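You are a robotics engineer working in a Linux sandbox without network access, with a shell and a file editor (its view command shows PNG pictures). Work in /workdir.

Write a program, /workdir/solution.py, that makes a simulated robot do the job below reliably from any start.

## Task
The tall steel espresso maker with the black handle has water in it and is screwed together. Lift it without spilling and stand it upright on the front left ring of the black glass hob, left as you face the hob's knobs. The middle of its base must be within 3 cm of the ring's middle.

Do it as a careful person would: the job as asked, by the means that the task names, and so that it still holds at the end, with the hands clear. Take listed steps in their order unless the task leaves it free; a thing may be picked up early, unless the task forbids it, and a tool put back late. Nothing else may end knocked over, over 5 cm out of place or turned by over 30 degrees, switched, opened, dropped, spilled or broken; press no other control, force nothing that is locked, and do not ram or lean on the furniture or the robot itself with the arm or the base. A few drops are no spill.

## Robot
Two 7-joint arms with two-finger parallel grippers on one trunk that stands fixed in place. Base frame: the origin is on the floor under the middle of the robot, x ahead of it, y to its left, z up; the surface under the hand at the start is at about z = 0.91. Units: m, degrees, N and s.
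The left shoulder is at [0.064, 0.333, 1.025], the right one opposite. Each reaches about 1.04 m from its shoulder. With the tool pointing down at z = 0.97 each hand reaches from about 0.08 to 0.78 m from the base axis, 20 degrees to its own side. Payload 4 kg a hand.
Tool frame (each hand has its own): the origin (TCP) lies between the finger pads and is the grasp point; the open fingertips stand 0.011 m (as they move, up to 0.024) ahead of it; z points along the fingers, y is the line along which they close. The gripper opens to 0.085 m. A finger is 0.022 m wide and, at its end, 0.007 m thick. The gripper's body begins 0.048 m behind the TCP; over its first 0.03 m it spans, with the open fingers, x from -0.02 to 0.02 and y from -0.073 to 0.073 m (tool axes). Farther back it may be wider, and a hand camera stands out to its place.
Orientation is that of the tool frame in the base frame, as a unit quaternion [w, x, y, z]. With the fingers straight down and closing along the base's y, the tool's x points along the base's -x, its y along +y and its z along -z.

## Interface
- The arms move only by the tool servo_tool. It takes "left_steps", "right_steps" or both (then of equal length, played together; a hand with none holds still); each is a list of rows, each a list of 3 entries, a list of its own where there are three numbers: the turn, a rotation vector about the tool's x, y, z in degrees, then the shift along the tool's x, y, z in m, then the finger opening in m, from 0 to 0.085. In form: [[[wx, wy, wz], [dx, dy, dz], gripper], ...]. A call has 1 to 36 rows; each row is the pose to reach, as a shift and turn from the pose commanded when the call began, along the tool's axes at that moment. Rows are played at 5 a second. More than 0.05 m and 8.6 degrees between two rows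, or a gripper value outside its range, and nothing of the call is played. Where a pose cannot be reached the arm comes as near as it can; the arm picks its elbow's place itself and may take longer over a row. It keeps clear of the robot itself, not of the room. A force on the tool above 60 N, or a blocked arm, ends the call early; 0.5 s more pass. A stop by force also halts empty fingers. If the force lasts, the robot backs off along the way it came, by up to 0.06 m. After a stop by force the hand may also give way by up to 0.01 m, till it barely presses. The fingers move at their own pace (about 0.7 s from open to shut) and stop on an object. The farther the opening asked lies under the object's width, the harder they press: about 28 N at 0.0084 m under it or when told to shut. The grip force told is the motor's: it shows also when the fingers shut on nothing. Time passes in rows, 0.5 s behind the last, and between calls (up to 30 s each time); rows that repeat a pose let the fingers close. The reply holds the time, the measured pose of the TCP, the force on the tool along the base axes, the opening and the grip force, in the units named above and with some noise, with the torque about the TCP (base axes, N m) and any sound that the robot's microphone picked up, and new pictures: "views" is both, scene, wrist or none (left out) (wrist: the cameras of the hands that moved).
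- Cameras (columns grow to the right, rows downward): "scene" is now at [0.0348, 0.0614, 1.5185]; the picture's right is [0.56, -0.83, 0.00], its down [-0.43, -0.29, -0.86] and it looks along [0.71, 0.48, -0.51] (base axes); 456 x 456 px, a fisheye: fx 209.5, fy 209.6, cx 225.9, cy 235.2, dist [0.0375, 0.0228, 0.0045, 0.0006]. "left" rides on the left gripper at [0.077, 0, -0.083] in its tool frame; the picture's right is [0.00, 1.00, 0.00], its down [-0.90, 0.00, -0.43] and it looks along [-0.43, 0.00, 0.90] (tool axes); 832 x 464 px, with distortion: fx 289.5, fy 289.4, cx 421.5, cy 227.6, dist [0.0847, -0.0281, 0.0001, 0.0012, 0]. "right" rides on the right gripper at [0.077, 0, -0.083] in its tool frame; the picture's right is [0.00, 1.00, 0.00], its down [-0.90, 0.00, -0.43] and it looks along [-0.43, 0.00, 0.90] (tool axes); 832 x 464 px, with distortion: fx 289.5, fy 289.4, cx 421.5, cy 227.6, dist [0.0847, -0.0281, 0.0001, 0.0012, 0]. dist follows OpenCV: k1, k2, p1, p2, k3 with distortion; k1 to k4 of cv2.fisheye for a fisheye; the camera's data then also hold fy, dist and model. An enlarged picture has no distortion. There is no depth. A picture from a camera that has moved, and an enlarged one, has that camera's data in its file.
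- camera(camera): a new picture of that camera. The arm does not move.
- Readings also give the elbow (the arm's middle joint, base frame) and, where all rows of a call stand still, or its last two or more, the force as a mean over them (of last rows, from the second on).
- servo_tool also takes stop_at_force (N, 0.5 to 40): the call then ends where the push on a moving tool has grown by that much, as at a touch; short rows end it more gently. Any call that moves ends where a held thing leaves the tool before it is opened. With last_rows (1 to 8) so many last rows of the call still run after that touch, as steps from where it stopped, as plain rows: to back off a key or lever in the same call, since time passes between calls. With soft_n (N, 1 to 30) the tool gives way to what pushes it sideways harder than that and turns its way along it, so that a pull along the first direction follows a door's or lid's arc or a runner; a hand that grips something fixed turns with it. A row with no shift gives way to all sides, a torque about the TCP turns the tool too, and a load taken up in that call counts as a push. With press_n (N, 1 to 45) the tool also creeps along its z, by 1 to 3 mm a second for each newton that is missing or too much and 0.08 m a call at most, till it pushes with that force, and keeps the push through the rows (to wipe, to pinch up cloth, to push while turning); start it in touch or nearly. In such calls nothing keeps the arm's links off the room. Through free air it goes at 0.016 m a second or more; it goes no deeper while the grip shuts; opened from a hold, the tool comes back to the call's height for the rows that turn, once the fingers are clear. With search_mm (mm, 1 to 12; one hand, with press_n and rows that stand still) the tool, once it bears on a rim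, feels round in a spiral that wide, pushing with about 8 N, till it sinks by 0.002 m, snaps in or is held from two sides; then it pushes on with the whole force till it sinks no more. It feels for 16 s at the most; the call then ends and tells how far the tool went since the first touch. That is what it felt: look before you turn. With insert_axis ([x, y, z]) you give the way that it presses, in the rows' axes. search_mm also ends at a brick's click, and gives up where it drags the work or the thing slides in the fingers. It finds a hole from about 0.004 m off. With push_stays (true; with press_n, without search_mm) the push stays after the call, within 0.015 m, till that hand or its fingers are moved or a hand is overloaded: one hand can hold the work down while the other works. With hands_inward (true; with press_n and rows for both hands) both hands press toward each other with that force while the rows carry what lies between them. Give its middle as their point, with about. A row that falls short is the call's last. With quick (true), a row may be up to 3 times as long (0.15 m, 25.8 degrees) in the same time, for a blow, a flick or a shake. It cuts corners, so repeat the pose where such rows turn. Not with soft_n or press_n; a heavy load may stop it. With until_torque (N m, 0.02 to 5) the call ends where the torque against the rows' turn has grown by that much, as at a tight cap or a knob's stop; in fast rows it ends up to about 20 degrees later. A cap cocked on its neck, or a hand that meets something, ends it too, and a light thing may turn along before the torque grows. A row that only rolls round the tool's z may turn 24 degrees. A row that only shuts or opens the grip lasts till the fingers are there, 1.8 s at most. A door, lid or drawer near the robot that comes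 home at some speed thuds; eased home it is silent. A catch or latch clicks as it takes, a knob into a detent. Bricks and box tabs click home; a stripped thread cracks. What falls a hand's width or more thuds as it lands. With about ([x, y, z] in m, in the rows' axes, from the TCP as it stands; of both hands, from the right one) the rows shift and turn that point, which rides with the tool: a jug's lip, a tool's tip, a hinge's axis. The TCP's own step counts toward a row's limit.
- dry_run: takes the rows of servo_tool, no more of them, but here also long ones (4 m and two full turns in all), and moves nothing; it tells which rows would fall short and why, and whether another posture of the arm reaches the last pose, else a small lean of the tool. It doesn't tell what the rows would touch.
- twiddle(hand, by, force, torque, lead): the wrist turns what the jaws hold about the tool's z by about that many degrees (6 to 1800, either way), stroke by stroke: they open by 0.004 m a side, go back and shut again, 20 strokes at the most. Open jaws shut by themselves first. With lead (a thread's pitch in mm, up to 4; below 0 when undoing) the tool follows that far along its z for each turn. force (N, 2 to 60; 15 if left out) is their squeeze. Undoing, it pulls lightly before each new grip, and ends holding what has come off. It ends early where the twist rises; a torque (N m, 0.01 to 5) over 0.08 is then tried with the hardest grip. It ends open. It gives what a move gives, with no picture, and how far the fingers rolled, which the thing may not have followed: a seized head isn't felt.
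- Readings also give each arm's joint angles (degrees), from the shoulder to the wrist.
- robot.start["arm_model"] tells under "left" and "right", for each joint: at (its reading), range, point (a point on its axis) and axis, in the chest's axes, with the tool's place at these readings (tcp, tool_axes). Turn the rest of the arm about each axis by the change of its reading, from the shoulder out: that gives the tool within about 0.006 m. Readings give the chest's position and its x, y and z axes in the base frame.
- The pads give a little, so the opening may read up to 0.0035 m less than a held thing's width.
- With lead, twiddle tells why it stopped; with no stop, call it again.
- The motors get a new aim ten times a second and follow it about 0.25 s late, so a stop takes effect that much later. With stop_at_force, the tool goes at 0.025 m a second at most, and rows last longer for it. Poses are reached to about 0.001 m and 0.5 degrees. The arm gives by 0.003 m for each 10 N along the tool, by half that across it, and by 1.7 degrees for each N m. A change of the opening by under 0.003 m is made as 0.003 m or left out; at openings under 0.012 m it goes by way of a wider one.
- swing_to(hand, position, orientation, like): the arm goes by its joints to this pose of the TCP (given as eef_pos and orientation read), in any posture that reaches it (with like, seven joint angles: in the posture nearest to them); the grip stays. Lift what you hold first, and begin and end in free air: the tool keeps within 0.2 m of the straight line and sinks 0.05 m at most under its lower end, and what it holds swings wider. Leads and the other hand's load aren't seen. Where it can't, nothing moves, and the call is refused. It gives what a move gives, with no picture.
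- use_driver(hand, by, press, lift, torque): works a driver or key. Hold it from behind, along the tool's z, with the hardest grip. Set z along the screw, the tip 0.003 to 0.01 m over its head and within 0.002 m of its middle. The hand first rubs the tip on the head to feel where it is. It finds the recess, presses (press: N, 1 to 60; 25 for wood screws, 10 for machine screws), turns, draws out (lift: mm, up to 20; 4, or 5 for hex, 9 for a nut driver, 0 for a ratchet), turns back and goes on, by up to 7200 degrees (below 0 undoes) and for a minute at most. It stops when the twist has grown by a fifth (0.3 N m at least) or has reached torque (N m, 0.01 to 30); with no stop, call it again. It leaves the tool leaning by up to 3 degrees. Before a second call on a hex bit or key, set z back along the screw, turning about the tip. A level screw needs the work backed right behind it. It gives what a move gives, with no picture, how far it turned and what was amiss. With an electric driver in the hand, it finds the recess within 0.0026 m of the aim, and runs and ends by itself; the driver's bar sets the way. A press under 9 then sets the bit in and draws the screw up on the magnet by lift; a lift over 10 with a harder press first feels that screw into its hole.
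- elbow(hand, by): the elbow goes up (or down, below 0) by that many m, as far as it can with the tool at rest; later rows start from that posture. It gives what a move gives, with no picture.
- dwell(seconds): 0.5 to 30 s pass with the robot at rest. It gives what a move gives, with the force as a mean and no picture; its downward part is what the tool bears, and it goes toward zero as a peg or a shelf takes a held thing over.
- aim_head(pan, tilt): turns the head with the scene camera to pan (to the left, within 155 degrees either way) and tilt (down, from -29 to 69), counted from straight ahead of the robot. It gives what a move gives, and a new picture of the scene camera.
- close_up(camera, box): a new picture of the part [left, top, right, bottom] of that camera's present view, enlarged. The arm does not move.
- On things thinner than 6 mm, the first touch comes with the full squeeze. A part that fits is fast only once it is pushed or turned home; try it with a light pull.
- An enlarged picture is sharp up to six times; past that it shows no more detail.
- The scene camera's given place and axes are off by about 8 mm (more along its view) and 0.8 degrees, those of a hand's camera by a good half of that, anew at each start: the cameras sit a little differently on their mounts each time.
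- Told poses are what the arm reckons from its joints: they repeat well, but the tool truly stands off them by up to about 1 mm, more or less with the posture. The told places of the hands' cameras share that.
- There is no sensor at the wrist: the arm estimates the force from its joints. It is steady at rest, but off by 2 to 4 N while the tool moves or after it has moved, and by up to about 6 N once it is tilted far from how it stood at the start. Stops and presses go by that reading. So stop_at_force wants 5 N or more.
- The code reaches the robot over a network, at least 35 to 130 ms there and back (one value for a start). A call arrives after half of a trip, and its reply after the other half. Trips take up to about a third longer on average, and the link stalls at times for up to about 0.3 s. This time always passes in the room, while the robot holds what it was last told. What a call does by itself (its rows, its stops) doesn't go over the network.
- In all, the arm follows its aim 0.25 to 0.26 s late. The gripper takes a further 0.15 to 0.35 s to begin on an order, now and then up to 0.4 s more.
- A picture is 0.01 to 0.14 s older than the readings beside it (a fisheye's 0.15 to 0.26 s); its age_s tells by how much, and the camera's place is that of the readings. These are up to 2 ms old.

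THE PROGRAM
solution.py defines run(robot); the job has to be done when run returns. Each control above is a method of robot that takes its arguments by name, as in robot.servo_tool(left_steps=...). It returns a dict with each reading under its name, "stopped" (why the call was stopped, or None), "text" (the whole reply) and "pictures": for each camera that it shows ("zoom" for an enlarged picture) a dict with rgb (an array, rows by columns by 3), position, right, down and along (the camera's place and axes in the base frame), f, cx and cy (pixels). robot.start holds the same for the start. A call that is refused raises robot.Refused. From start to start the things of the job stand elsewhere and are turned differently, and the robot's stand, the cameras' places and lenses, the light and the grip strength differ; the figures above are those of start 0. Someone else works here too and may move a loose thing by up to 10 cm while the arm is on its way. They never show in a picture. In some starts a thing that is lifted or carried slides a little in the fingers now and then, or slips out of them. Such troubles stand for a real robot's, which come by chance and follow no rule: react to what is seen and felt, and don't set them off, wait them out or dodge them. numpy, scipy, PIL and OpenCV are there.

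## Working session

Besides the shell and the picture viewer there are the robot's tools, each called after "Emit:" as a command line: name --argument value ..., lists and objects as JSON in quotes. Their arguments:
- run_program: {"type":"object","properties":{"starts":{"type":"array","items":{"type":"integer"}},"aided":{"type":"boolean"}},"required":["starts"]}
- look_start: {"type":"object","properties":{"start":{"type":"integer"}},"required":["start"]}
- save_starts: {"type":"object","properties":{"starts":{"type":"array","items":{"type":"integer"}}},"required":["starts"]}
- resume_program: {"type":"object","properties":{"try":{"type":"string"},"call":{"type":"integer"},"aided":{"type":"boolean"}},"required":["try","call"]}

Start 0 reads:
t: 0.0
left_eef_pos: [0.4538, 0.2997, 1.1049]
left_orientation: [0.002, 0.0, 1.0, 0.0]
left_wrist_force: [0.0, 0.0, 0.0]
left_moment: [0.0, 0.0, 0.0]
left_opening: 0.0851
left_grasp_force: 0.1
left_joint angles: [52.9, 17.2, 67.1, 84.8, -15.9, 88.2, -166.3]
left_elbow: [0.1459, 0.2321, 1.4251]
right_eef_pos: [0.354, -0.1263, 1.1594]
right_orientation: [0.0, 0.0, 1.0, 0.0]
right_wrist_force: [0.0, 0.0, 0.0]
right_moment: [0.0, 0.0, 0.0]
right_opening: 0.0851
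right_grasp_force: 0.0
right_joint angles: [31.3, 6.2, -3.7, 79.2, 0.4, 94.7, 145.1]
right_elbow: [0.101, -0.3111, 1.4429]
chest position: [0.0001, 0.0, 1.0246]
chest axes: [[1.0, -0.0002, 0.0], [0.0002, 1.0, 0.0], [0.0, 0.0, 1.0]]
head pan, tilt: [34.1, 31.0]
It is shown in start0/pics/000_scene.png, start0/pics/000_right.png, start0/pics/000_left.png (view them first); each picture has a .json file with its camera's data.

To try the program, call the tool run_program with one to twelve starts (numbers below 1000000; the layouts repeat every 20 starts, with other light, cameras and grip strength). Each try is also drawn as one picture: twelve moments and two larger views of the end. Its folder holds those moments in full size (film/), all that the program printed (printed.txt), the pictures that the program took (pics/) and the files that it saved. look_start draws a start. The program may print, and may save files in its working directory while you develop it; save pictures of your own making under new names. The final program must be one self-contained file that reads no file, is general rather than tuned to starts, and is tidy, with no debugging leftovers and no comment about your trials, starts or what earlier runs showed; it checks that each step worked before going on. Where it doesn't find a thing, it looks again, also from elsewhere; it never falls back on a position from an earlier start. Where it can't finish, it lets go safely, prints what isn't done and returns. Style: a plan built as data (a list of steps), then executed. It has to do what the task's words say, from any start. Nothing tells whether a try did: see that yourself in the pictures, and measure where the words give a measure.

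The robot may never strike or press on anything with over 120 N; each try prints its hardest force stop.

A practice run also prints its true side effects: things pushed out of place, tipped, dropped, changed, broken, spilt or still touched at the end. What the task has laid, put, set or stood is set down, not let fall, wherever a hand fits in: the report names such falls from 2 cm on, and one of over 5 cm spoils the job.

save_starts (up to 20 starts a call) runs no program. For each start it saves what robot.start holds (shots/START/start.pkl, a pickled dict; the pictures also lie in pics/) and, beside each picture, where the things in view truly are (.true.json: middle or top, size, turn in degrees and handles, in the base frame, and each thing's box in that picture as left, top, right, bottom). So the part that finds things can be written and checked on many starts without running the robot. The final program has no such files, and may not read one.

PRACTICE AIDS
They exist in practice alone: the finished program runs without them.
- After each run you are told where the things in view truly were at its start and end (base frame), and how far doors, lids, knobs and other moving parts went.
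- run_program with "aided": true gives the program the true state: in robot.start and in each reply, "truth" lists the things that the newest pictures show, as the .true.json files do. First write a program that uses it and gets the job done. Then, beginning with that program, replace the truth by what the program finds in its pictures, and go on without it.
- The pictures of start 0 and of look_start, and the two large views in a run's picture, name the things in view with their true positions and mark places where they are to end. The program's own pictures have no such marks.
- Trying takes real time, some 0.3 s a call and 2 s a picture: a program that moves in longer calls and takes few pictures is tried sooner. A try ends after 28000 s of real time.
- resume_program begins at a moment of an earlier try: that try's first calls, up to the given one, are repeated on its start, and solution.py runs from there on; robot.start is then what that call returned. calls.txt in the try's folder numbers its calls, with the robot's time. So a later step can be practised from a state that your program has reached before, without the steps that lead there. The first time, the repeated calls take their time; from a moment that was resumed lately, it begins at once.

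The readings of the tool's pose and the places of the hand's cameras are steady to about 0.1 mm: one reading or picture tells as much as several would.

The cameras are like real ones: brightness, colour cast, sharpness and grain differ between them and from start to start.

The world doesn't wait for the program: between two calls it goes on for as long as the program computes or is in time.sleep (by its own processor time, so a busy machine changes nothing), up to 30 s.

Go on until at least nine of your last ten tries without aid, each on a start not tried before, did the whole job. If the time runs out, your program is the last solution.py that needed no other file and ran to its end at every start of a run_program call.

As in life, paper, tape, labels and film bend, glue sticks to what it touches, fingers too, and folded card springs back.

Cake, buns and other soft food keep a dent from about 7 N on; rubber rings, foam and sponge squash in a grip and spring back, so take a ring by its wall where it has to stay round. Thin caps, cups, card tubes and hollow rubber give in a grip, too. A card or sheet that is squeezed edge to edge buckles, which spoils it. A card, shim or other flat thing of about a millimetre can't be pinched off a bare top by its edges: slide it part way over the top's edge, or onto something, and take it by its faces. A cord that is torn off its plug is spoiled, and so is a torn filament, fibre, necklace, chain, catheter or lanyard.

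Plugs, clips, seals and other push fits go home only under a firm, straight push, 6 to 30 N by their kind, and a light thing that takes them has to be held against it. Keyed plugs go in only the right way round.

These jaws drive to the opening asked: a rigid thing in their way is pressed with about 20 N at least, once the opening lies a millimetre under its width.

```bash
cd /workdir; ls -laR . | head -50; cat start0/pics/*.json
```

```text
.:
total 16
drwxr-xr-x  4 agent agent 4096 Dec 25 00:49 .
drwxr-xr-x 22 root  root  4096 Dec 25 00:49 ..
drwxr-xr-x  2 agent agent 4096 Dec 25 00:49 pics
drwxr-xr-x  3 agent agent 4096 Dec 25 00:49 start0

./pics:
total 8
drwxr-xr-x 2 agent agent 4096 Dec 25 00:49 .
drwxr-xr-x 4 agent agent 4096 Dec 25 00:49 ..

./start0:
total 12
drwxr-xr-x 3 agent agent 4096 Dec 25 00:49 .
drwxr-xr-x 4 agent agent 4096 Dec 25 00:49 ..
drwxr-xr-x 2 agent agent 4096 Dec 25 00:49 pics

./start0/pics:
total 1328
drwxr-xr-x 2 agent agent   4096 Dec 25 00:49 .
drwxr-xr-x 3 agent agent   4096 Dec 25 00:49 ..
-rw-r--r-- 1 agent agent    273 Jan  1  1970 000_left.json
-rw-r--r-- 1 agent agent 531150 Jan  1  1970 000_left.png
-rw-r--r-- 1 agent agent    275 Jan  1  1970 000_right.json
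-rw-r--r-- 1 agent agent 529108 Jan  1  1970 000_right.png
-rw-r--r-- 1 agent agent    272 Jan  1  1970 000_scene.json
-rw-r--r-- 1 agent agent 273361 Jan  1  1970 000_scene.png
{"position": [0.377, 0.3004, 1.1876], "right": [0.0005, 1.0, -0.0016], "down": [0.9016, 0.0002, 0.4325], "along": [0.4325, -0.0017, -0.9016], "f": 289.5, "cx": 421.5, "cy": 227.6, "fy": 289.4, "dist": [0.0847, -0.0281, 0.0001, 0.0012, 0], "model": "radial", "age_s": 0.037}{"position": [0.277, -0.1267, 1.2429], "right": [-0.0004, 1.0, -0.0006], "down": [0.9031, 0.0006, 0.4295], "along": [0.4295, -0.0004, -0.9031], "f": 289.5, "cx": 421.5, "cy": 227.6, "fy": 289.4, "dist": [0.0847, -0.0281, 0.0001, 0.0012, 0], "model": "radial", "age_s": 0.028}{"position": [0.0348, 0.0614, 1.5185], "right": [0.5611, -0.8277, 0.0], "down": [-0.4261, -0.2888, -0.8573], "along": [0.7097, 0.4811, -0.5147], "f": 209.5, "cx": 225.9, "cy": 235.2, "fy": 209.6, "dist": [0.0375, 0.0228, 0.0045, 0.0006], "model": "fisheye", "age_s": 0.19}
```

View /workdir/start0/pics/000_scene.png

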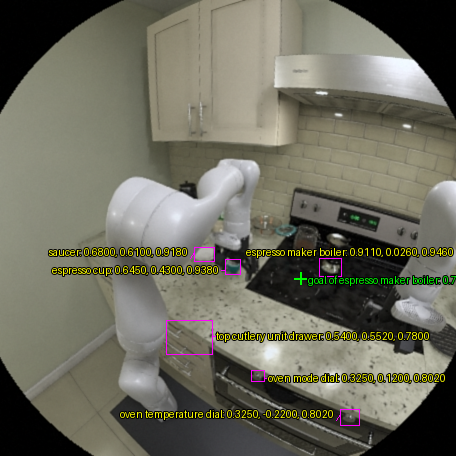

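View /workdir/start0/pics/000_right.png

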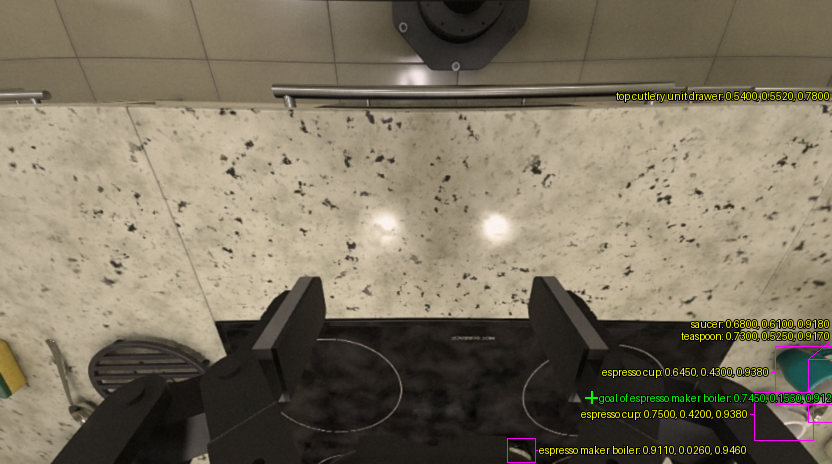

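View /workdir/start0/pics/000_left.png

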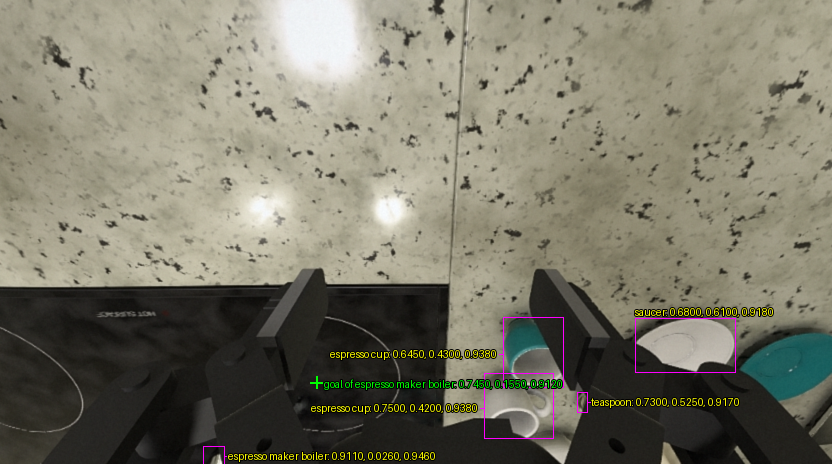

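Emit:
save_starts --starts '[0,1,2,3,4,5,6,7,8,9,10,11,12,13,14,15,16,17,18,19]'

```text
shots/0: start.pkl, pics/000_scene.true.json, pics/000_right.true.json, pics/000_left.true.json
shots/1: start.pkl, pics/000_scene.true.json, pics/000_right.true.json, pics/000_left.true.json
shots/2: start.pkl, pics/000_scene.true.json, pics/000_right.true.json, pics/000_left.true.json
shots/3: start.pkl, pics/000_scene.true.json, pics/000_right.true.json, pics/000_left.true.json
shots/4: start.pkl, pics/000_scene.true.json, pics/000_right.true.json, pics/000_left.true.json
shots/5: start.pkl, pics/000_scene.true.json, pics/000_right.true.json, pics/000_left.true.json
shots/6: start.pkl, pics/000_scene.true.json, pics/000_right.true.json, pics/000_left.true.json
shots/7: start.pkl, pics/000_scene.true.json, pics/000_right.true.json, pics/000_left.true.json
shots/8: start.pkl, pics/000_scene.true.json, pics/000_right.true.json, pics/000_left.true.json
shots/9: start.pkl, pics/000_scene.true.json, pics/000_right.true.json, pics/000_left.true.json
shots/10: start.pkl, pics/000_scene.true.json, pics/000_right.true.json, pics/000_left.true.json
shots/11: start.pkl, pics/000_scene.true.json, pics/000_right.true.json, pics/000_left.true.json
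shots/12: start.pkl, pics/000_scene.true.json, pics/000_right.true.json, pics/000_left.true.json
shots/13: start.pkl, pics/000_scene.true.json, pics/000_right.true.json, pics/000_left.true.json
shots/14: start.pkl, pics/000_scene.true.json, pics/000_right.true.json, pics/000_left.true.json
shots/15: start.pkl, pics/000_scene.true.json, pics/000_right.true.json, pics/000_left.true.json
shots/16: start.pkl, pics/000_scene.true.json, pics/000_right.true.json, pics/000_left.true.json
shots/17: start.pkl, pics/000_scene.true.json, pics/000_right.true.json, pics/000_left.true.json
shots/18: start.pkl, pics/000_scene.true.json, pics/000_right.true.json, pics/000_left.true.json
shots/19: start.pkl, pics/000_scene.true.json, pics/000_right.true.json, pics/000_left.true.json
```

```bash
cd /workdir; ls shots shots/0 shots/0/pics; cat shots/0/pics/*scene.true.json; nproc; free -g; python3 -c "import cv2, scipy, numpy; print(cv2.__version__, scipy.__version__, numpy.__version__)"; pip list 2>/dev/null
```

```text
shots:
0
1
10
11
12
13
14
15
16
17
18
19
2
3
4
5
6
7
8
9

shots/0:
pics
start.pkl

shots/0/pics:
000_left.json
000_left.png
000_left.true.json
000_right.json
000_right.png
000_right.true.json
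000_scene.json
000_scene.png
000_scene.true.json
{"time_s": 0.0, "things": [{"name": "espresso maker boiler", "centre": [0.911, 0.026, 0.946], "size": [0.104, 0.102, 0.068], "yaw": -94.0, "tilt": 0, "foot_top_z": [0.912, 0.98], "box": [319, 258, 341, 276]}, {"name": "front left ring", "top": [0.745, 0.155, 0.912], "size": [0.19, 0.19], "yaw": -90.0}, {"name": "espresso cup", "centre": [0.645, 0.43, 0.938], "size": [0.084, 0.06, 0.056], "yaw": 150.0, "tilt": 0, "foot_top_z": [0.91, 0.966], "handles": [[0.612, 0.449, 0.947]], "box": [225, 259, 240, 274]}, {"name": "espresso cup", "centre": [0.75, 0.42, 0.938], "size": [0.084, 0.06, 0.056], "yaw": 110.0, "tilt": 0, "foot_top_z": [0.91, 0.966], "handles": [[0.737, 0.456, 0.947]]}, {"name": "oven temperature dial", "centre": [0.325, -0.22, 0.802], "handles": [[0.322, -0.22, 0.802]], "moves": "turns", "axis": [1.0, 0.0, 0.0], "pivot": [0.336, -0.22, 0.802], "now": 0.0, "shut_open": [0.0, 260.0], "box": [340, 409, 359, 425]}, {"name": "oven mode dial", "centre": [0.325, 0.12, 0.802], "handles": [[0.322, 0.12, 0.802]], "moves": "turns", "axis": [1.0, 0.0, 0.0], "pivot": [0.336, 0.12, 0.802], "now": 0.0, "shut_open": [0.0, 270.0], "box": [251, 370, 264, 381]}, {"name": "top cutlery unit drawer", "centre": [0.54, 0.552, 0.78], "handles": [[0.294, 0.552, 0.797]], "moves": "slides", "axis": [-1.0, 0.0, 0.0], "now": 0.0, "shut_open": [0.0, 0.475], "box": [166, 320, 212, 354]}, {"name": "teaspoon", "centre": [0.73, 0.525, 0.917], "size": [0.14, 0.029, 0.014], "yaw": 5.0, "tilt": 0, "foot_top_z": [0.91, 0.924], "handles": [[0.711, 0.523, 0.917]]}, {"name": "saucer", "centre": [0.68, 0.61, 0.918], "size": [0.12, 0.118, 0.016], "yaw": -90.0, "tilt": 0, "foot_top_z": [0.91, 0.926], "box": [194, 247, 214, 261]}]}2
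               total        used        free      shared  buff/cache   available
Mem:               3           0           3           0           0           3
Swap:              0           0           0
4.12.0 1.16.1 2.3.5
```

```bash
cd /workdir; cat > dump.py <<'E'
import pickle, json, numpy as np
for s in range(20):
    d=pickle.load(open(f'shots/{s}/start.pkl','rb'))
    if s==0:
        for k,v in d.items():
            if k!='pictures': print(k, v)
        print({k:{a:(b if a!='rgb' else b.shape) for a,b in v.items()} for k,v in d['pictures'].items()})
    th={}
    for c in ['scene','left','right']:
        for t in json.load(open(f'shots/{s}/pics/000_{c}.true.json'))['things']:
            th[(t['name'],tuple(t.get('centre',t.get('top'))))]=t
    print('---',s, d['left_eef_pos'], d['right_eef_pos'], [d[k] for k in d if 'head' in k], d['pictures']['scene']['position'])
    for k,t in th.items():
        if 'dial' in k[0] and 'oven' in k[0] or 'drawer' in k[0]: continue
        print('   ',k,t.get('size'),t.get('yaw'),t.get('handles'))
E
python3 dump.py
```

```text
stopped None
text t: 0.0
left_eef_pos: [0.4538, 0.2997, 1.1049]
left_orientation: [0.002, 0.0, 1.0, 0.0]
left_wrist_force: [0.0, 0.0, 0.0]
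left_moment: [0.0, 0.0, 0.0]
left_opening: 0.0851
left_grasp_force: 0.1
left_joint angles: [52.9, 17.2, 67.1, 84.8, -15.9, 88.2, -166.3]
left_elbow: [0.1459, 0.2321, 1.4251]
right_eef_pos: [0.354, -0.1263, 1.1594]
right_orientation: [0.0, 0.0, 1.0, 0.0]
right_wrist_force: [0.0, 0.0, 0.0]
right_moment: [0.0, 0.0, 0.0]
right_opening: 0.0851
right_grasp_force: 0.0
right_joint angles: [31.3, 6.2, -3.7, 79.2, 0.4, 94.7, 145.1]
right_elbow: [0.101, -0.3111, 1.4429]
chest position: [0.0001, 0.0, 1.0246]
chest axes: [[1.0, -0.0002, 0.0], [0.0002, 1.0, 0.0], [0.0, 0.0, 1.0]]
head pan, tilt: [34.1, 31.0]
t 0.0
left_eef_pos [0.4538, 0.2997, 1.1049]
left_orientation [0.002, 0.0, 1.0, 0.0]
left_wrist_force [0.0, 0.0, 0.0]
left_moment [0.0, 0.0, 0.0]
left_opening 0.0851
left_grasp_force 0.1
left_joint angles [52.9, 17.2, 67.1, 84.8, -15.9, 88.2, -166.3]
left_elbow [0.1459, 0.2321, 1.4251]
right_eef_pos [0.354, -0.1263, 1.1594]
right_orientation [0.0, 0.0, 1.0, 0.0]
right_wrist_force [0.0, 0.0, 0.0]
right_moment [0.0, 0.0, 0.0]
right_opening 0.0851
right_grasp_force 0.0
right_joint angles [31.3, 6.2, -3.7, 79.2, 0.4, 94.7, 145.1]
right_elbow [0.101, -0.3111, 1.4429]
chest position [0.0001, 0.0, 1.0246]
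chest axes [[1.0, -0.0002, 0.0], [0.0002, 1.0, 0.0], [0.0, 0.0, 1.0]]
head pan, tilt [34.1, 31.0]
arm_model {'left': {'at': [52.88, 17.24, 67.11, 84.77, -15.92, 88.23, -166.28], 'range': [[-175.0, 175.0], [-126.0, 126.0], [-175.0, 175.0], [2.0, 145.0], [-175.0, 175.0], [-117.0, 117.0], [-175.0, 175.0]], 'point': [[0.06, 0.33, -0.1284], [0.0643, 0.3332, 0.0], [0.107, 0.2874, 0.2009], [0.146, 0.2317, 0.4001], [0.3498, 0.2751, 0.3926], [0.4528, 0.3001, 0.3896], [0.4533, 0.2998, 0.2222]], 'axis': [[0.0, 0.0, -1.0], [0.7974, 0.6034, 0.0], [0.1788, -0.2363, 0.9551], [-0.2207, 0.9364, 0.273], [0.9711, 0.237, -0.0278], [-0.2371, 0.9715, -0.0011], [0.0032, -0.0004, -1.0]], 'slides': [False, False, False, False, False, False, False], 'tcp': [0.4538, 0.2998, 0.0801], 'tool_axes': [[-1.0, 0.0, -0.0032], [0.0, 1.0, -0.0004], [0.0032, -0.0004, -1.0]]}, 'right': {'at': [31.29, 6.18, -3.7, 79.16, 0.35, 94.65, 145.11], 'range': [[-175.0, 175.0], [-126.0, 126.0], [-175.0, 175.0], [2.0, 145.0], [-175.0, 175.0], [-117.0, 117.0], [-175.0, 175.0]], 'point': [[0.06, -0.33, -0.1284], [0.0628, -0.3346, 0.0], [0.0855, -0.3283, 0.2092], [0.1012, -0.3113, 0.4184], [0.2678, -0.1871, 0.4354], [0.3543, -0.1265, 0.444], [0.3541, -0.1262, 0.2765]], 'axis': [[0.0, 0.0, 1.0], [-0.5194, 0.8545, 0.0], [-0.092, -0.0559, -0.9942], [-0.5732, 0.8194, 0.007], [-0.817, -0.5708, -0.0814], [-0.5728, 0.8197, 0.0008], [0.0002, -0.0008, 1.0]], 'slides': [False, False, False, False, False, False, False], 'tcp': [0.3541, -0.1261, 0.1345], 'tool_axes': [[-1.0, -0.0009, 0.0002], [-0.0009, 1.0, 0.0008], [-0.0002, 0.0008, -1.0]]}}
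{'scene': {'position': array([0.0348, 0.0614, 1.5185]), 'right': array([ 0.5611, -0.8277,  0.    ]), 'down': array([-0.4261, -0.2888, -0.8573]), 'along': array([ 0.7097,  0.4811, -0.5147]), 'f': 209.5, 'cx': 225.9, 'cy': 235.2, 'fy': 209.6, 'dist': array([0.0375, 0.0228, 0.0045, 0.0006]), 'model': 'fisheye', 'age_s': 0.19, 'rgb': (456, 456, 3)}, 'right': {'position': array([ 0.277 , -0.1267,  1.2429]), 'right': array([-4.e-04,  1.e+00, -6.e-04]), 'down': array([9.031e-01, 6.000e-04, 4.295e-01]), 'along': array([ 4.295e-01, -4.000e-04, -9.031e-01]), 'f': 289.5, 'cx': 421.5, 'cy': 227.6, 'fy': 289.4, 'dist': array([ 0.0847, -0.0281,  0.0001,  0.0012,  0.    ]), 'model': 'radial', 'age_s': 0.028, 'rgb': (464, 832, 3)}, 'left': {'position': array([0.377 , 0.3004, 1.1876]), 'right': array([ 5.0e-04,  1.0e+00, -1.6e-03]), 'down': array([9.016e-01, 2.000e-04, 4.325e-01]), 'along': array([ 0.4325, -0.0017, -0.9016]), 'f': 289.5, 'cx': 421.5, 'cy': 227.6, 'fy': 289.4, 'dist': array([ 0.0847, -0.0281,  0.0001,  0.0012,  0.    ]), 'model': 'radial', 'age_s': 0.037, 'rgb': (464, 832, 3)}}
--- 0 [0.4538, 0.2997, 1.1049] [0.354, -0.1263, 1.1594] [[34.1, 31.0]] [0.0348 0.0614 1.5185]
    ('espresso maker boiler', (0.911, 0.026, 0.946)) [0.104, 0.102, 0.068] -94.0 None
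    ('front left ring', (0.745, 0.155, 0.912)) [0.19, 0.19] -90.0 None
    ('espresso cup', (0.645, 0.43, 0.938)) [0.084, 0.06, 0.056] 150.0 [[0.612, 0.449, 0.947]]
    ('espresso cup', (0.75, 0.42, 0.938)) [0.084, 0.06, 0.056] 110.0 [[0.737, 0.456, 0.947]]
    ('teaspoon', (0.73, 0.525, 0.917)) [0.14, 0.029, 0.014] 5.0 [[0.711, 0.523, 0.917]]
    ('saucer', (0.68, 0.61, 0.918)) [0.12, 0.118, 0.016] -90.0 None
--- 1 [0.3565, 0.1189, 1.191] [0.3466, -0.147, 1.1853] [[-15.3, 58.7]] [ 0.015  -0.0194  1.4819]
    ('espresso maker boiler', (0.872, -0.171, 0.946)) [0.104, 0.102, 0.068] -94.0 None
    ('front left ring', (0.745, 0.105, 0.912)) [0.19, 0.19] -90.0 None
--- 2 [0.4066, 0.2143, 1.1544] [0.4489, -0.0987, 1.1115] [[17.5, 59.1]] [0.0137 0.0219 1.4815]
    ('espresso maker boiler', (0.861, 0.019, 0.946)) [0.104, 0.102, 0.068] -94.0 None
    ('front left ring', (0.695, 0.155, 0.912)) [0.19, 0.19] -90.0 None
    ('espresso cup', (0.595, 0.43, 0.938)) [0.084, 0.06, 0.056] 150.0 [[0.562, 0.449, 0.947]]
    ('espresso cup', (0.7, 0.42, 0.938)) [0.084, 0.06, 0.056] 110.0 [[0.687, 0.456, 0.947]]
    ('espresso maker lid', (0.86, 0.011, 1.08)) None None [[0.86, 0.003, 1.087]]
    ('espresso maker top', (0.86, 0.01, 1.024)) [0.13, 0.1, 0.12] -94.0 [[0.856, -0.048, 1.024]]
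--- 3 [0.433, 0.1534, 1.1445] [0.3983, -0.2299, 1.1082] [[0.0, 58.5]] [0.0179 0.     1.4822]
    ('espresso maker boiler', (0.911, -0.207, 0.946)) [0.104, 0.102, 0.068] -94.0 None
    ('front left ring', (0.745, 0.155, 0.912)) [0.19, 0.19] -90.0 None
    ('espresso cup', (0.645, 0.43, 0.938)) [0.084, 0.06, 0.056] 150.0 [[0.612, 0.449, 0.947]]
--- 4 [0.4309, 0.161, 1.1277] [0.4225, -0.1803, 1.104] [[2.0, 22.0]] [0.0465 0.0035 1.5403]
    ('espresso maker boiler', (0.861, -0.23, 0.946)) [0.104, 0.102, 0.068] -94.0 None
    ('front left ring', (0.695, 0.155, 0.912)) [0.19, 0.19] -90.0 None
    ('espresso cup', (0.595, 0.43, 0.938)) [0.084, 0.06, 0.056] 150.0 [[0.562, 0.449, 0.947]]
    ('espresso cup', (0.7, 0.42, 0.938)) [0.084, 0.06, 0.056] 110.0 [[0.687, 0.456, 0.947]]
    ('espresso maker lid', (0.86, -0.238, 1.08)) None None [[0.86, -0.246, 1.087]]
    ('espresso maker top', (0.86, -0.239, 1.024)) [0.13, 0.1, 0.12] -94.0 [[0.856, -0.297, 1.024]]
--- 5 [0.4436, 0.1187, 1.0992] [0.4209, -0.1861, 1.1031] [[-16.7, 57.2]] [ 0.0162 -0.0217  1.4838]
    ('espresso maker boiler', (0.911, -0.221, 0.946)) [0.104, 0.102, 0.068] -94.0 None
    ('front left ring', (0.745, 0.155, 0.912)) [0.19, 0.19] -90.0 None
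    ('espresso cup', (0.645, 0.43, 0.938)) [0.084, 0.06, 0.056] 150.0 [[0.612, 0.449, 0.947]]
--- 6 [0.3935, 0.2385, 1.1331] [0.3665, -0.0849, 1.1789] [[-18.5, 34.4]] [ 0.0361 -0.0308  1.5187]
    ('espresso maker boiler', (0.861, 0.022, 0.946)) [0.104, 0.102, 0.068] -94.0 None
    ('front left ring', (0.695, 0.105, 0.912)) [0.19, 0.19] -90.0 None
    ('espresso cup', (0.595, 0.38, 0.938)) [0.084, 0.06, 0.056] 150.0 [[0.562, 0.399, 0.947]]
    ('espresso cup', (0.7, 0.37, 0.938)) [0.084, 0.06, 0.056] 110.0 [[0.687, 0.406, 0.947]]
    ('teaspoon', (0.68, 0.475, 0.917)) [0.14, 0.029, 0.014] 5.0 [[0.661, 0.473, 0.917]]
--- 7 [0.3387, 0.1634, 1.1961] [0.3941, -0.2372, 1.141] [[23.3, 29.7]] [0.0355 0.0394 1.5268]
    ('espresso maker boiler', (0.778, -0.171, 0.946)) [0.104, 0.102, 0.068] -94.0 None
    ('front left ring', (0.695, 0.105, 0.912)) [0.19, 0.19] -90.0 None
    ('espresso maker lid', (0.777, -0.179, 1.08)) None None [[0.777, -0.187, 1.087]]
    ('espresso maker top', (0.777, -0.18, 1.024)) [0.13, 0.1, 0.12] -94.0 [[0.773, -0.238, 1.024]]
    ('espresso cup', (0.595, 0.38, 0.938)) [0.084, 0.06, 0.056] 150.0 [[0.562, 0.399, 0.947]]
--- 8 [0.3516, 0.1337, 1.1725] [0.4254, -0.1754, 1.0974] [[-8.6, 25.8]] [ 0.0442 -0.0152  1.5336]
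    ('espresso maker boiler', (0.911, -0.113, 0.946)) [0.104, 0.102, 0.068] -94.0 None
    ('front left ring', (0.745, 0.205, 0.912)) [0.19, 0.19] -90.0 None
--- 9 [0.3567, 0.1203, 1.1809] [0.411, -0.2053, 1.1459] [[-17.9, 29.3]] [ 0.0391 -0.0306  1.5275]
    ('espresso maker boiler', (0.861, -0.306, 0.946)) [0.104, 0.102, 0.068] -94.0 None
    ('front left ring', (0.695, 0.155, 0.912)) [0.19, 0.19] -90.0 None
--- 10 [0.3609, 0.1029, 1.1457] [0.407, -0.2125, 1.092] [[21.0, 44.7]] [0.0271 0.0319 1.502 ]
    ('espresso maker boiler', (0.861, -0.216, 0.946)) [0.104, 0.102, 0.068] -94.0 None
    ('front left ring', (0.695, 0.155, 0.912)) [0.19, 0.19] -90.0 None
    ('trivet', (0.65, -0.54, 0.919)) [0.18, 0.18, 0.018] -90.0 None
--- 11 [0.4278, 0.1704, 1.0948] [0.3345, -0.173, 1.1987] [[-3.0, 23.3]] [ 0.046  -0.0055  1.5379]
    ('espresso maker boiler', (0.849, -0.121, 0.946)) [0.104, 0.102, 0.068] -94.0 None
    ('front left ring', (0.745, 0.155, 0.912)) [0.19, 0.19] -90.0 None
    ('espresso cup', (0.645, 0.43, 0.938)) [0.084, 0.06, 0.056] 150.0 [[0.612, 0.449, 0.947]]
    ('espresso cup', (0.75, 0.42, 0.938)) [0.084, 0.06, 0.056] 110.0 [[0.737, 0.456, 0.947]]
--- 12 [0.4111, 0.206, 1.1001] [0.4317, -0.1582, 1.1112] [[8.9, 18.5]] [0.046  0.0159 1.5466]
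    ('espresso maker boiler', (0.911, -0.07, 0.946)) [0.104, 0.102, 0.068] -94.0 None
    ('front left ring', (0.745, 0.105, 0.912)) [0.19, 0.19] -90.0 None
    ('espresso cup', (0.645, 0.38, 0.938)) [0.084, 0.06, 0.056] 150.0 [[0.612, 0.399, 0.947]]
    ('espresso cup', (0.75, 0.37, 0.938)) [0.084, 0.06, 0.056] 110.0 [[0.737, 0.406, 0.947]]
--- 13 [0.42, 0.1853, 1.1288] [0.3387, -0.1637, 1.1792] [[-14.7, 40.6]] [ 0.0335 -0.0235  1.5083]
    ('espresso maker boiler', (0.861, -0.209, 0.946)) [0.104, 0.102, 0.068] -94.0 None
    ('front left ring', (0.695, 0.205, 0.912)) [0.19, 0.19] -90.0 None
    ('espresso cup', (0.595, 0.48, 0.938)) [0.084, 0.06, 0.056] 150.0 [[0.562, 0.499, 0.947]]
    ('espresso cup', (0.7, 0.47, 0.938)) [0.084, 0.06, 0.056] 110.0 [[0.687, 0.506, 0.947]]
--- 14 [0.4302, 0.1628, 1.1358] [0.4032, -0.2214, 1.1736] [[-8.9, 31.1]] [ 0.0418 -0.0153  1.5243]
    ('espresso maker boiler', (0.861, -0.265, 0.946)) [0.104, 0.102, 0.068] -94.0 None
    ('front left ring', (0.695, 0.155, 0.912)) [0.19, 0.19] -90.0 None
    ('espresso cup', (0.595, 0.43, 0.938)) [0.084, 0.06, 0.056] 150.0 [[0.562, 0.449, 0.947]]
    ('espresso cup', (0.7, 0.42, 0.938)) [0.084, 0.06, 0.056] 110.0 [[0.687, 0.456, 0.947]]
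--- 15 [0.417, 0.1941, 1.1094] [0.427, -0.1703, 1.0988] [[20.6, 41.7]] [0.0298 0.0322 1.5065]
    ('espresso maker boiler', (0.861, 0.005, 0.946)) [0.104, 0.102, 0.068] -94.0 None
    ('front left ring', (0.695, 0.105, 0.912)) [0.19, 0.19] -90.0 None
    ('espresso cup', (0.595, 0.38, 0.938)) [0.084, 0.06, 0.056] 150.0 [[0.562, 0.399, 0.947]]
    ('espresso cup', (0.7, 0.37, 0.938)) [0.084, 0.06, 0.056] 110.0 [[0.687, 0.406, 0.947]]
    ('teaspoon', (0.68, 0.475, 0.917)) [0.14, 0.029, 0.014] 5.0 [[0.661, 0.473, 0.917]]
--- 16 [0.4318, 0.1577, 1.1068] [0.4062, -0.2151, 1.102] [[14.9, 37.1]] [0.036  0.0245 1.5141]
    ('espresso maker boiler', (0.861, -0.273, 0.946)) [0.104, 0.102, 0.068] -94.0 None
    ('front left ring', (0.695, 0.155, 0.912)) [0.19, 0.19] -90.0 None
    ('espresso cup', (0.595, 0.43, 0.938)) [0.084, 0.06, 0.056] 150.0 [[0.562, 0.449, 0.947]]
    ('espresso cup', (0.7, 0.42, 0.938)) [0.084, 0.06, 0.056] 110.0 [[0.687, 0.456, 0.947]]
    ('trivet', (0.65, -0.54, 0.919)) [0.18, 0.18, 0.018] -90.0 None
--- 17 [0.343, 0.1546, 1.1956] [0.3542, -0.1269, 1.1735] [[-16.3, 64.0]] [ 0.0078 -0.0187  1.4754]
    ('espresso maker boiler', (0.748, -0.121, 0.946)) [0.104, 0.102, 0.068] -94.0 None
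    ('front left ring', (0.695, 0.155, 0.912)) [0.19, 0.19] -90.0 None
    ('espresso maker lid', (0.747, -0.129, 1.08)) None None [[0.747, -0.137, 1.087]]
    ('espresso maker top', (0.747, -0.13, 1.024)) [0.13, 0.1, 0.12] -94.0 [[0.743, -0.188, 1.024]]
--- 18 [0.385, 0.2515, 1.1488] [0.4426, -0.1244, 1.1314] [[13.5, 56.2]] [0.0186 0.0179 1.4853]
    ('espresso maker boiler', (0.861, -0.007, 0.946)) [0.104, 0.102, 0.068] -94.0 None
    ('front left ring', (0.695, 0.205, 0.912)) [0.19, 0.19] -90.0 None
    ('espresso cup', (0.595, 0.48, 0.938)) [0.084, 0.06, 0.056] 150.0 [[0.562, 0.499, 0.947]]
    ('espresso maker lid', (0.86, -0.015, 1.08)) None None [[0.86, -0.023, 1.087]]
    ('espresso cup', (0.7, 0.47, 0.938)) [0.084, 0.06, 0.056] 110.0 [[0.687, 0.506, 0.947]]
    ('espresso maker top', (0.86, -0.016, 1.024)) [0.13, 0.1, 0.12] -94.0 [[0.856, -0.074, 1.024]]
--- 19 [0.4658, 0.2806, 1.0938] [0.4377, -0.1421, 1.1386] [[32.1, 65.0]] [-8.0000e-04  3.4600e-02  1.4743e+00]
    ('espresso maker boiler', (0.861, 0.069, 0.946)) [0.104, 0.102, 0.068] -94.0 None
    ('front left ring', (0.695, 0.205, 0.912)) [0.19, 0.19] -90.0 None
    ('espresso cup', (0.595, 0.48, 0.938)) [0.084, 0.06, 0.056] 150.0 [[0.562, 0.499, 0.947]]
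    ('espresso cup', (0.7, 0.47, 0.938)) [0.084, 0.06, 0.056] 110.0 [[0.687, 0.506, 0.947]]
    ('teaspoon', (0.68, 0.575, 0.917)) [0.14, 0.029, 0.014] 5.0 [[0.661, 0.573, 0.917]]
    ('saucer', (0.63, 0.66, 0.918)) [0.12, 0.118, 0.016] -90.0 None
```

```bash
cd /workdir; cat > mont.py <<'E'
import cv2, numpy as np, sys
ims=[cv2.imread(f'shots/{s}/pics/000_scene.png') for s in range(20)]
for k in range(2):
    a=ims[k*10:k*10+10]+[np.zeros_like(ims[0])]*2
    cv2.imwrite(f'/tmp/m{k}.png',np.vstack([np.hstack(a[i*4:i*4+4]) for i in range(3)]))
E
python3 mont.py
```

```text
(no output)
```

View /tmp/m0.png

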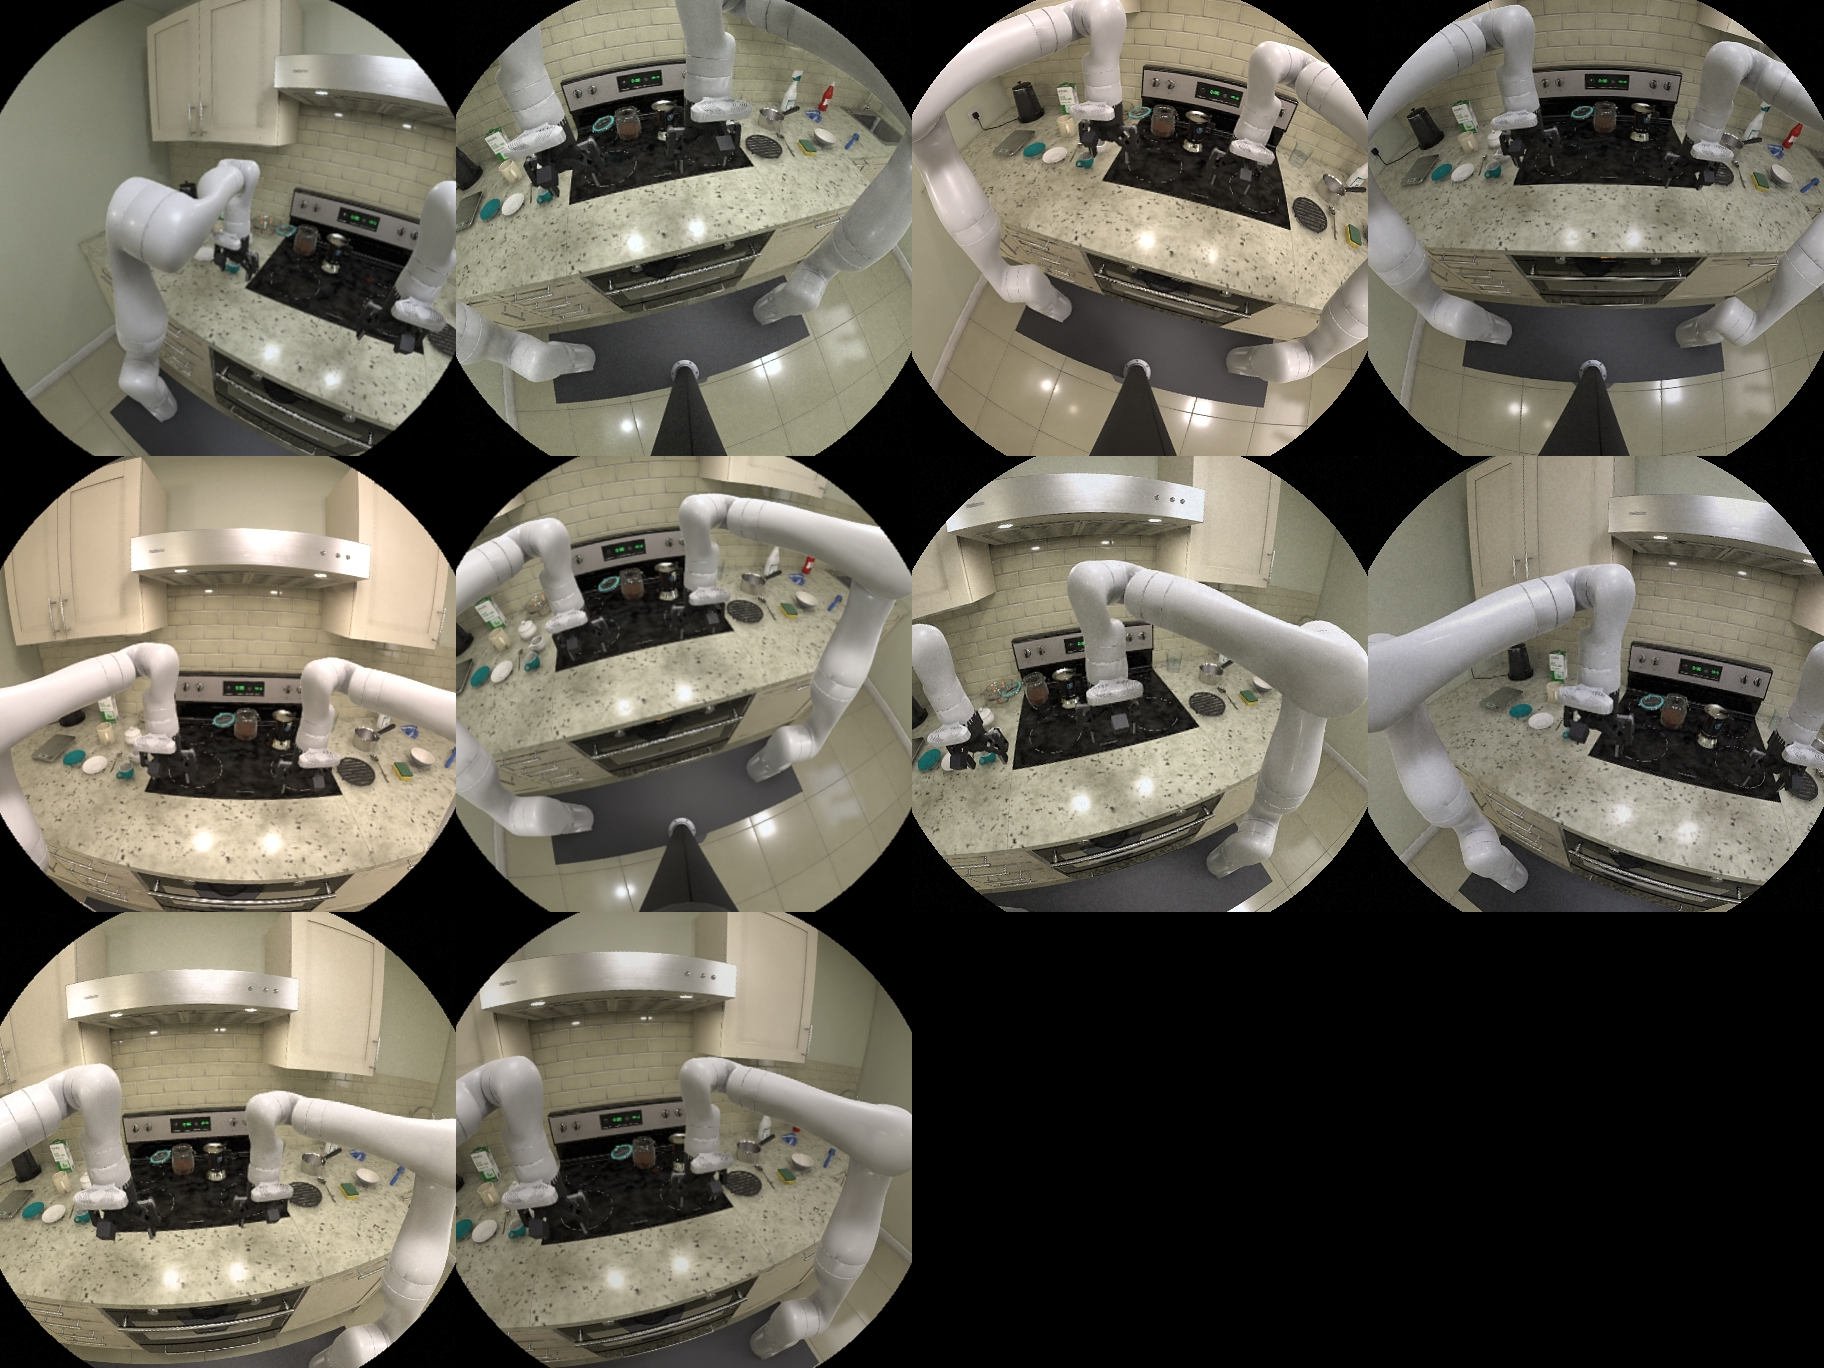

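View /tmp/m1.png

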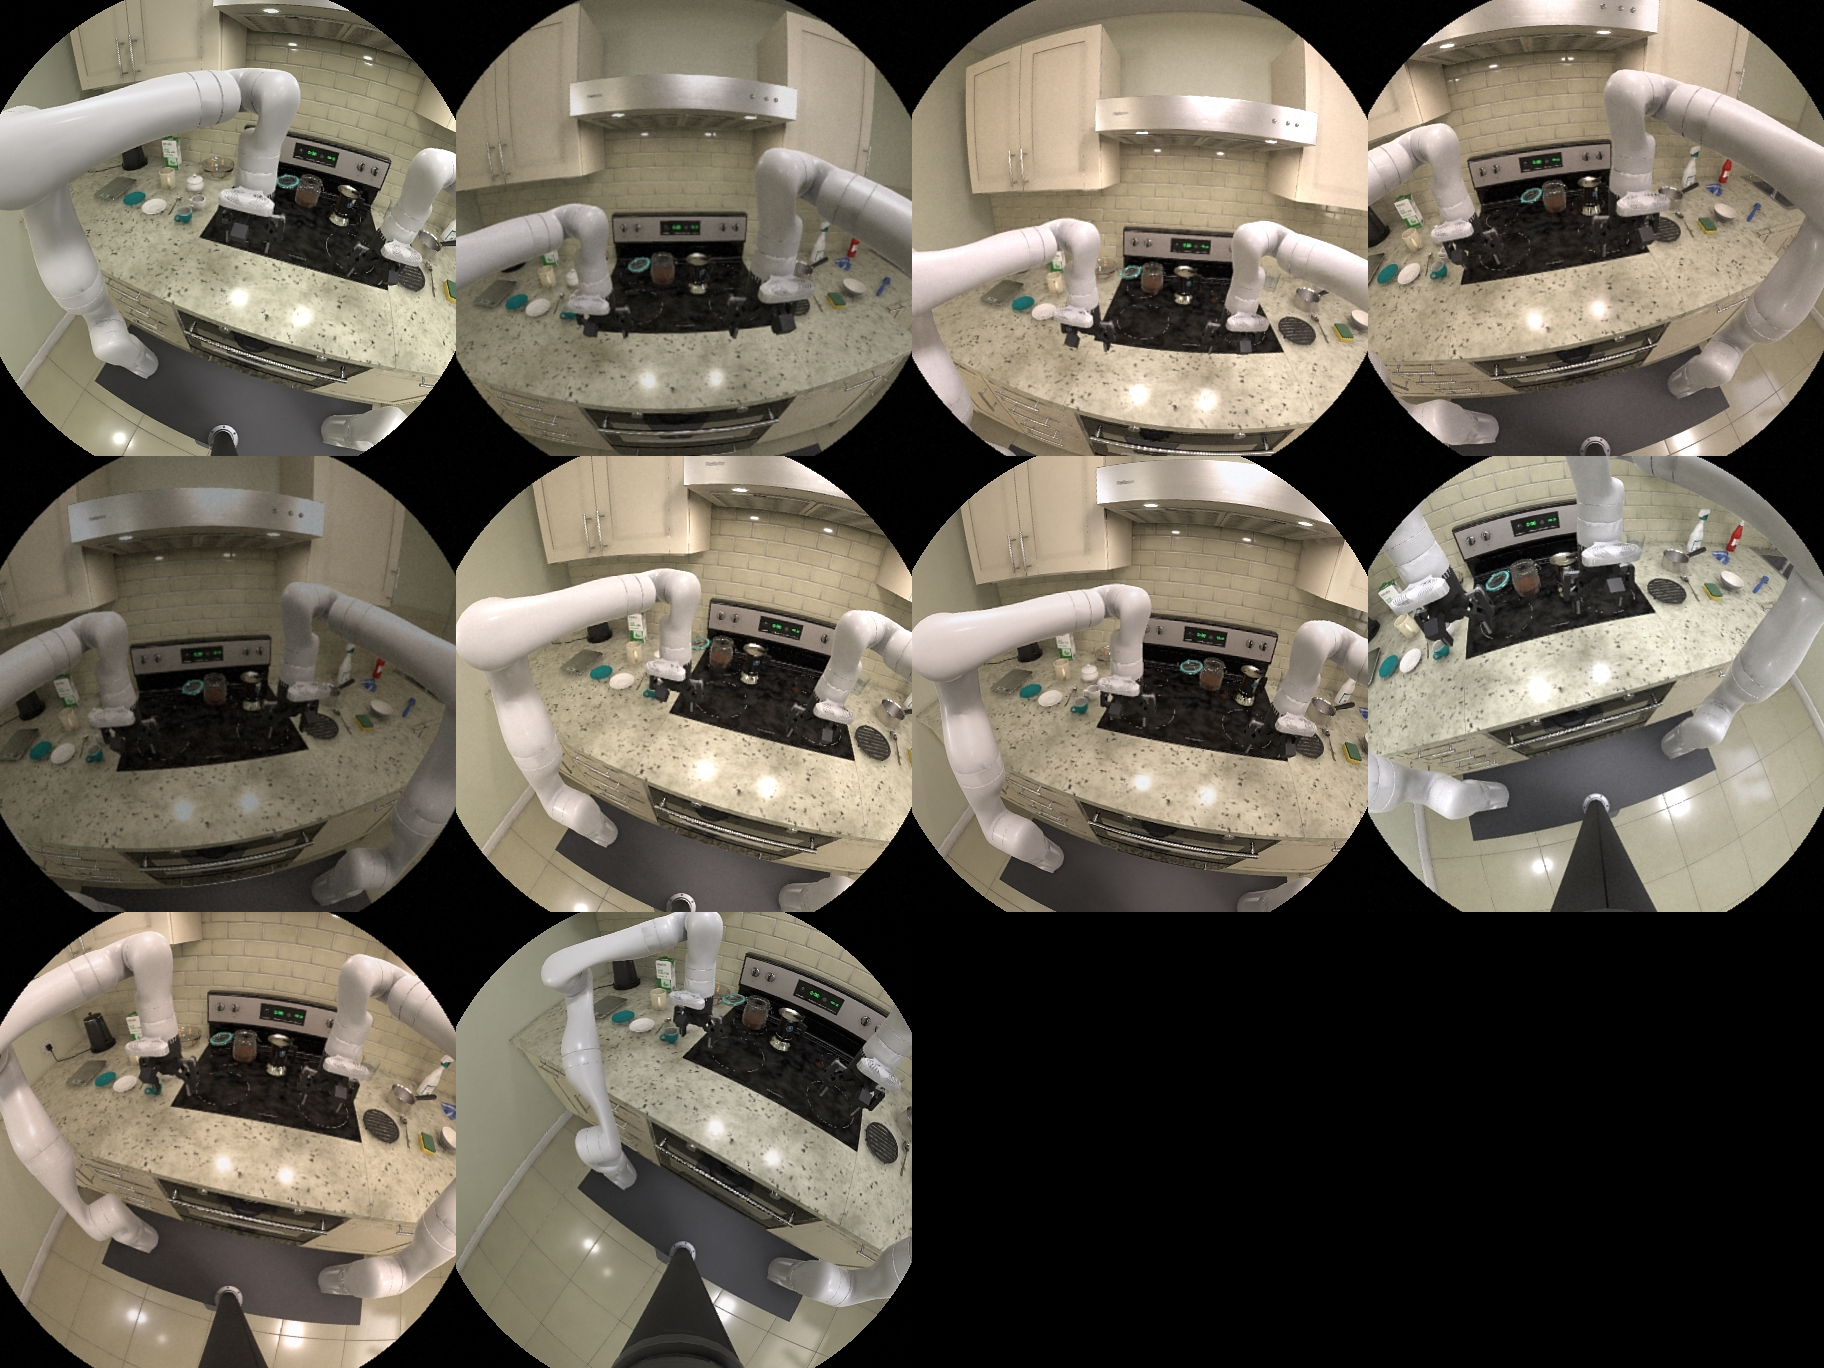

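```bash
cd /workdir; cat > lib0.py <<'E'
import numpy as np, cv2, pickle
from scipy.spatial.transform import Rotation as Rot
def qR(q): return Rot.from_quat([q[1],q[2],q[3],q[0]]).as_matrix()
def Rq(R):
    q=Rot.from_matrix(R).as_quat(); return [float(q[3]),float(q[0]),float(q[1]),float(q[2])]
def toolR(az,pitch,roll=0):
    a,p=np.radians([az,pitch])
    z=np.array([np.cos(a)*np.cos(p),np.sin(a)*np.cos(p),-np.sin(p)])
    y=np.array([-np.sin(a),np.cos(a),0]); x=np.cross(y,z)
    return np.column_stack([x,y,z])@Rot.from_euler('z',roll,degrees=True).as_matrix()
def rows(p0,R0,p1,R1,g,step=0.035,ang=7):
    rv=Rot.from_matrix(R0.T@R1).as_rotvec(degrees=True); d=R0.T@(np.array(p1)-p0)
    n=int(max(1,np.ceil(np.linalg.norm(d)/step),np.ceil(np.linalg.norm(rv)/ang)))
    return [[(rv*(i+1)/n).tolist(),(d*(i+1)/n).tolist(),g] for i in range(n)]
E
cat lib0.py > solution.py; cat >> solution.py <<'E'
def run(robot):
    s=robot.start
    print(s.get('truth'))
    r=robot.aim_head(pan=0,tilt=35)
    print(r['text'])
    r=robot.close_up(camera='scene',box=[150,160,310,320])
    print({k:v for k,v in r['pictures']['zoom'].items() if k!='rgb'}, r['pictures']['zoom']['rgb'].shape)
    r=robot.close_up(camera='scene',box=[188,185,264,261])
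    print({k:v for k,v in r['pictures']['zoom'].items() if k!='rgb'}, r['pictures']['zoom']['rgb'].shape)
    h='right'
    for az,pitch,roll,p in [(0,45,180,[0.6,-0.1,1.15]),(0,45,0,[0.6,-0.1,1.15]),(20,20,180,[0.7,-0.05,1.05]),(20,20,0,[0.7,-0.05,1.05]),(60,20,180,[0.85,-0.1,1.05]),(60,20,0,[0.85,-0.1,1.05])]:
        r=robot.dry_run(right_steps=rows(np.array(s[h+'_eef_pos']),qR(s[h+'_orientation']),p,toolR(az,pitch,roll),0.085))
        print(az,pitch,roll,p,r['text'])
E
```

```text
(no output)
```

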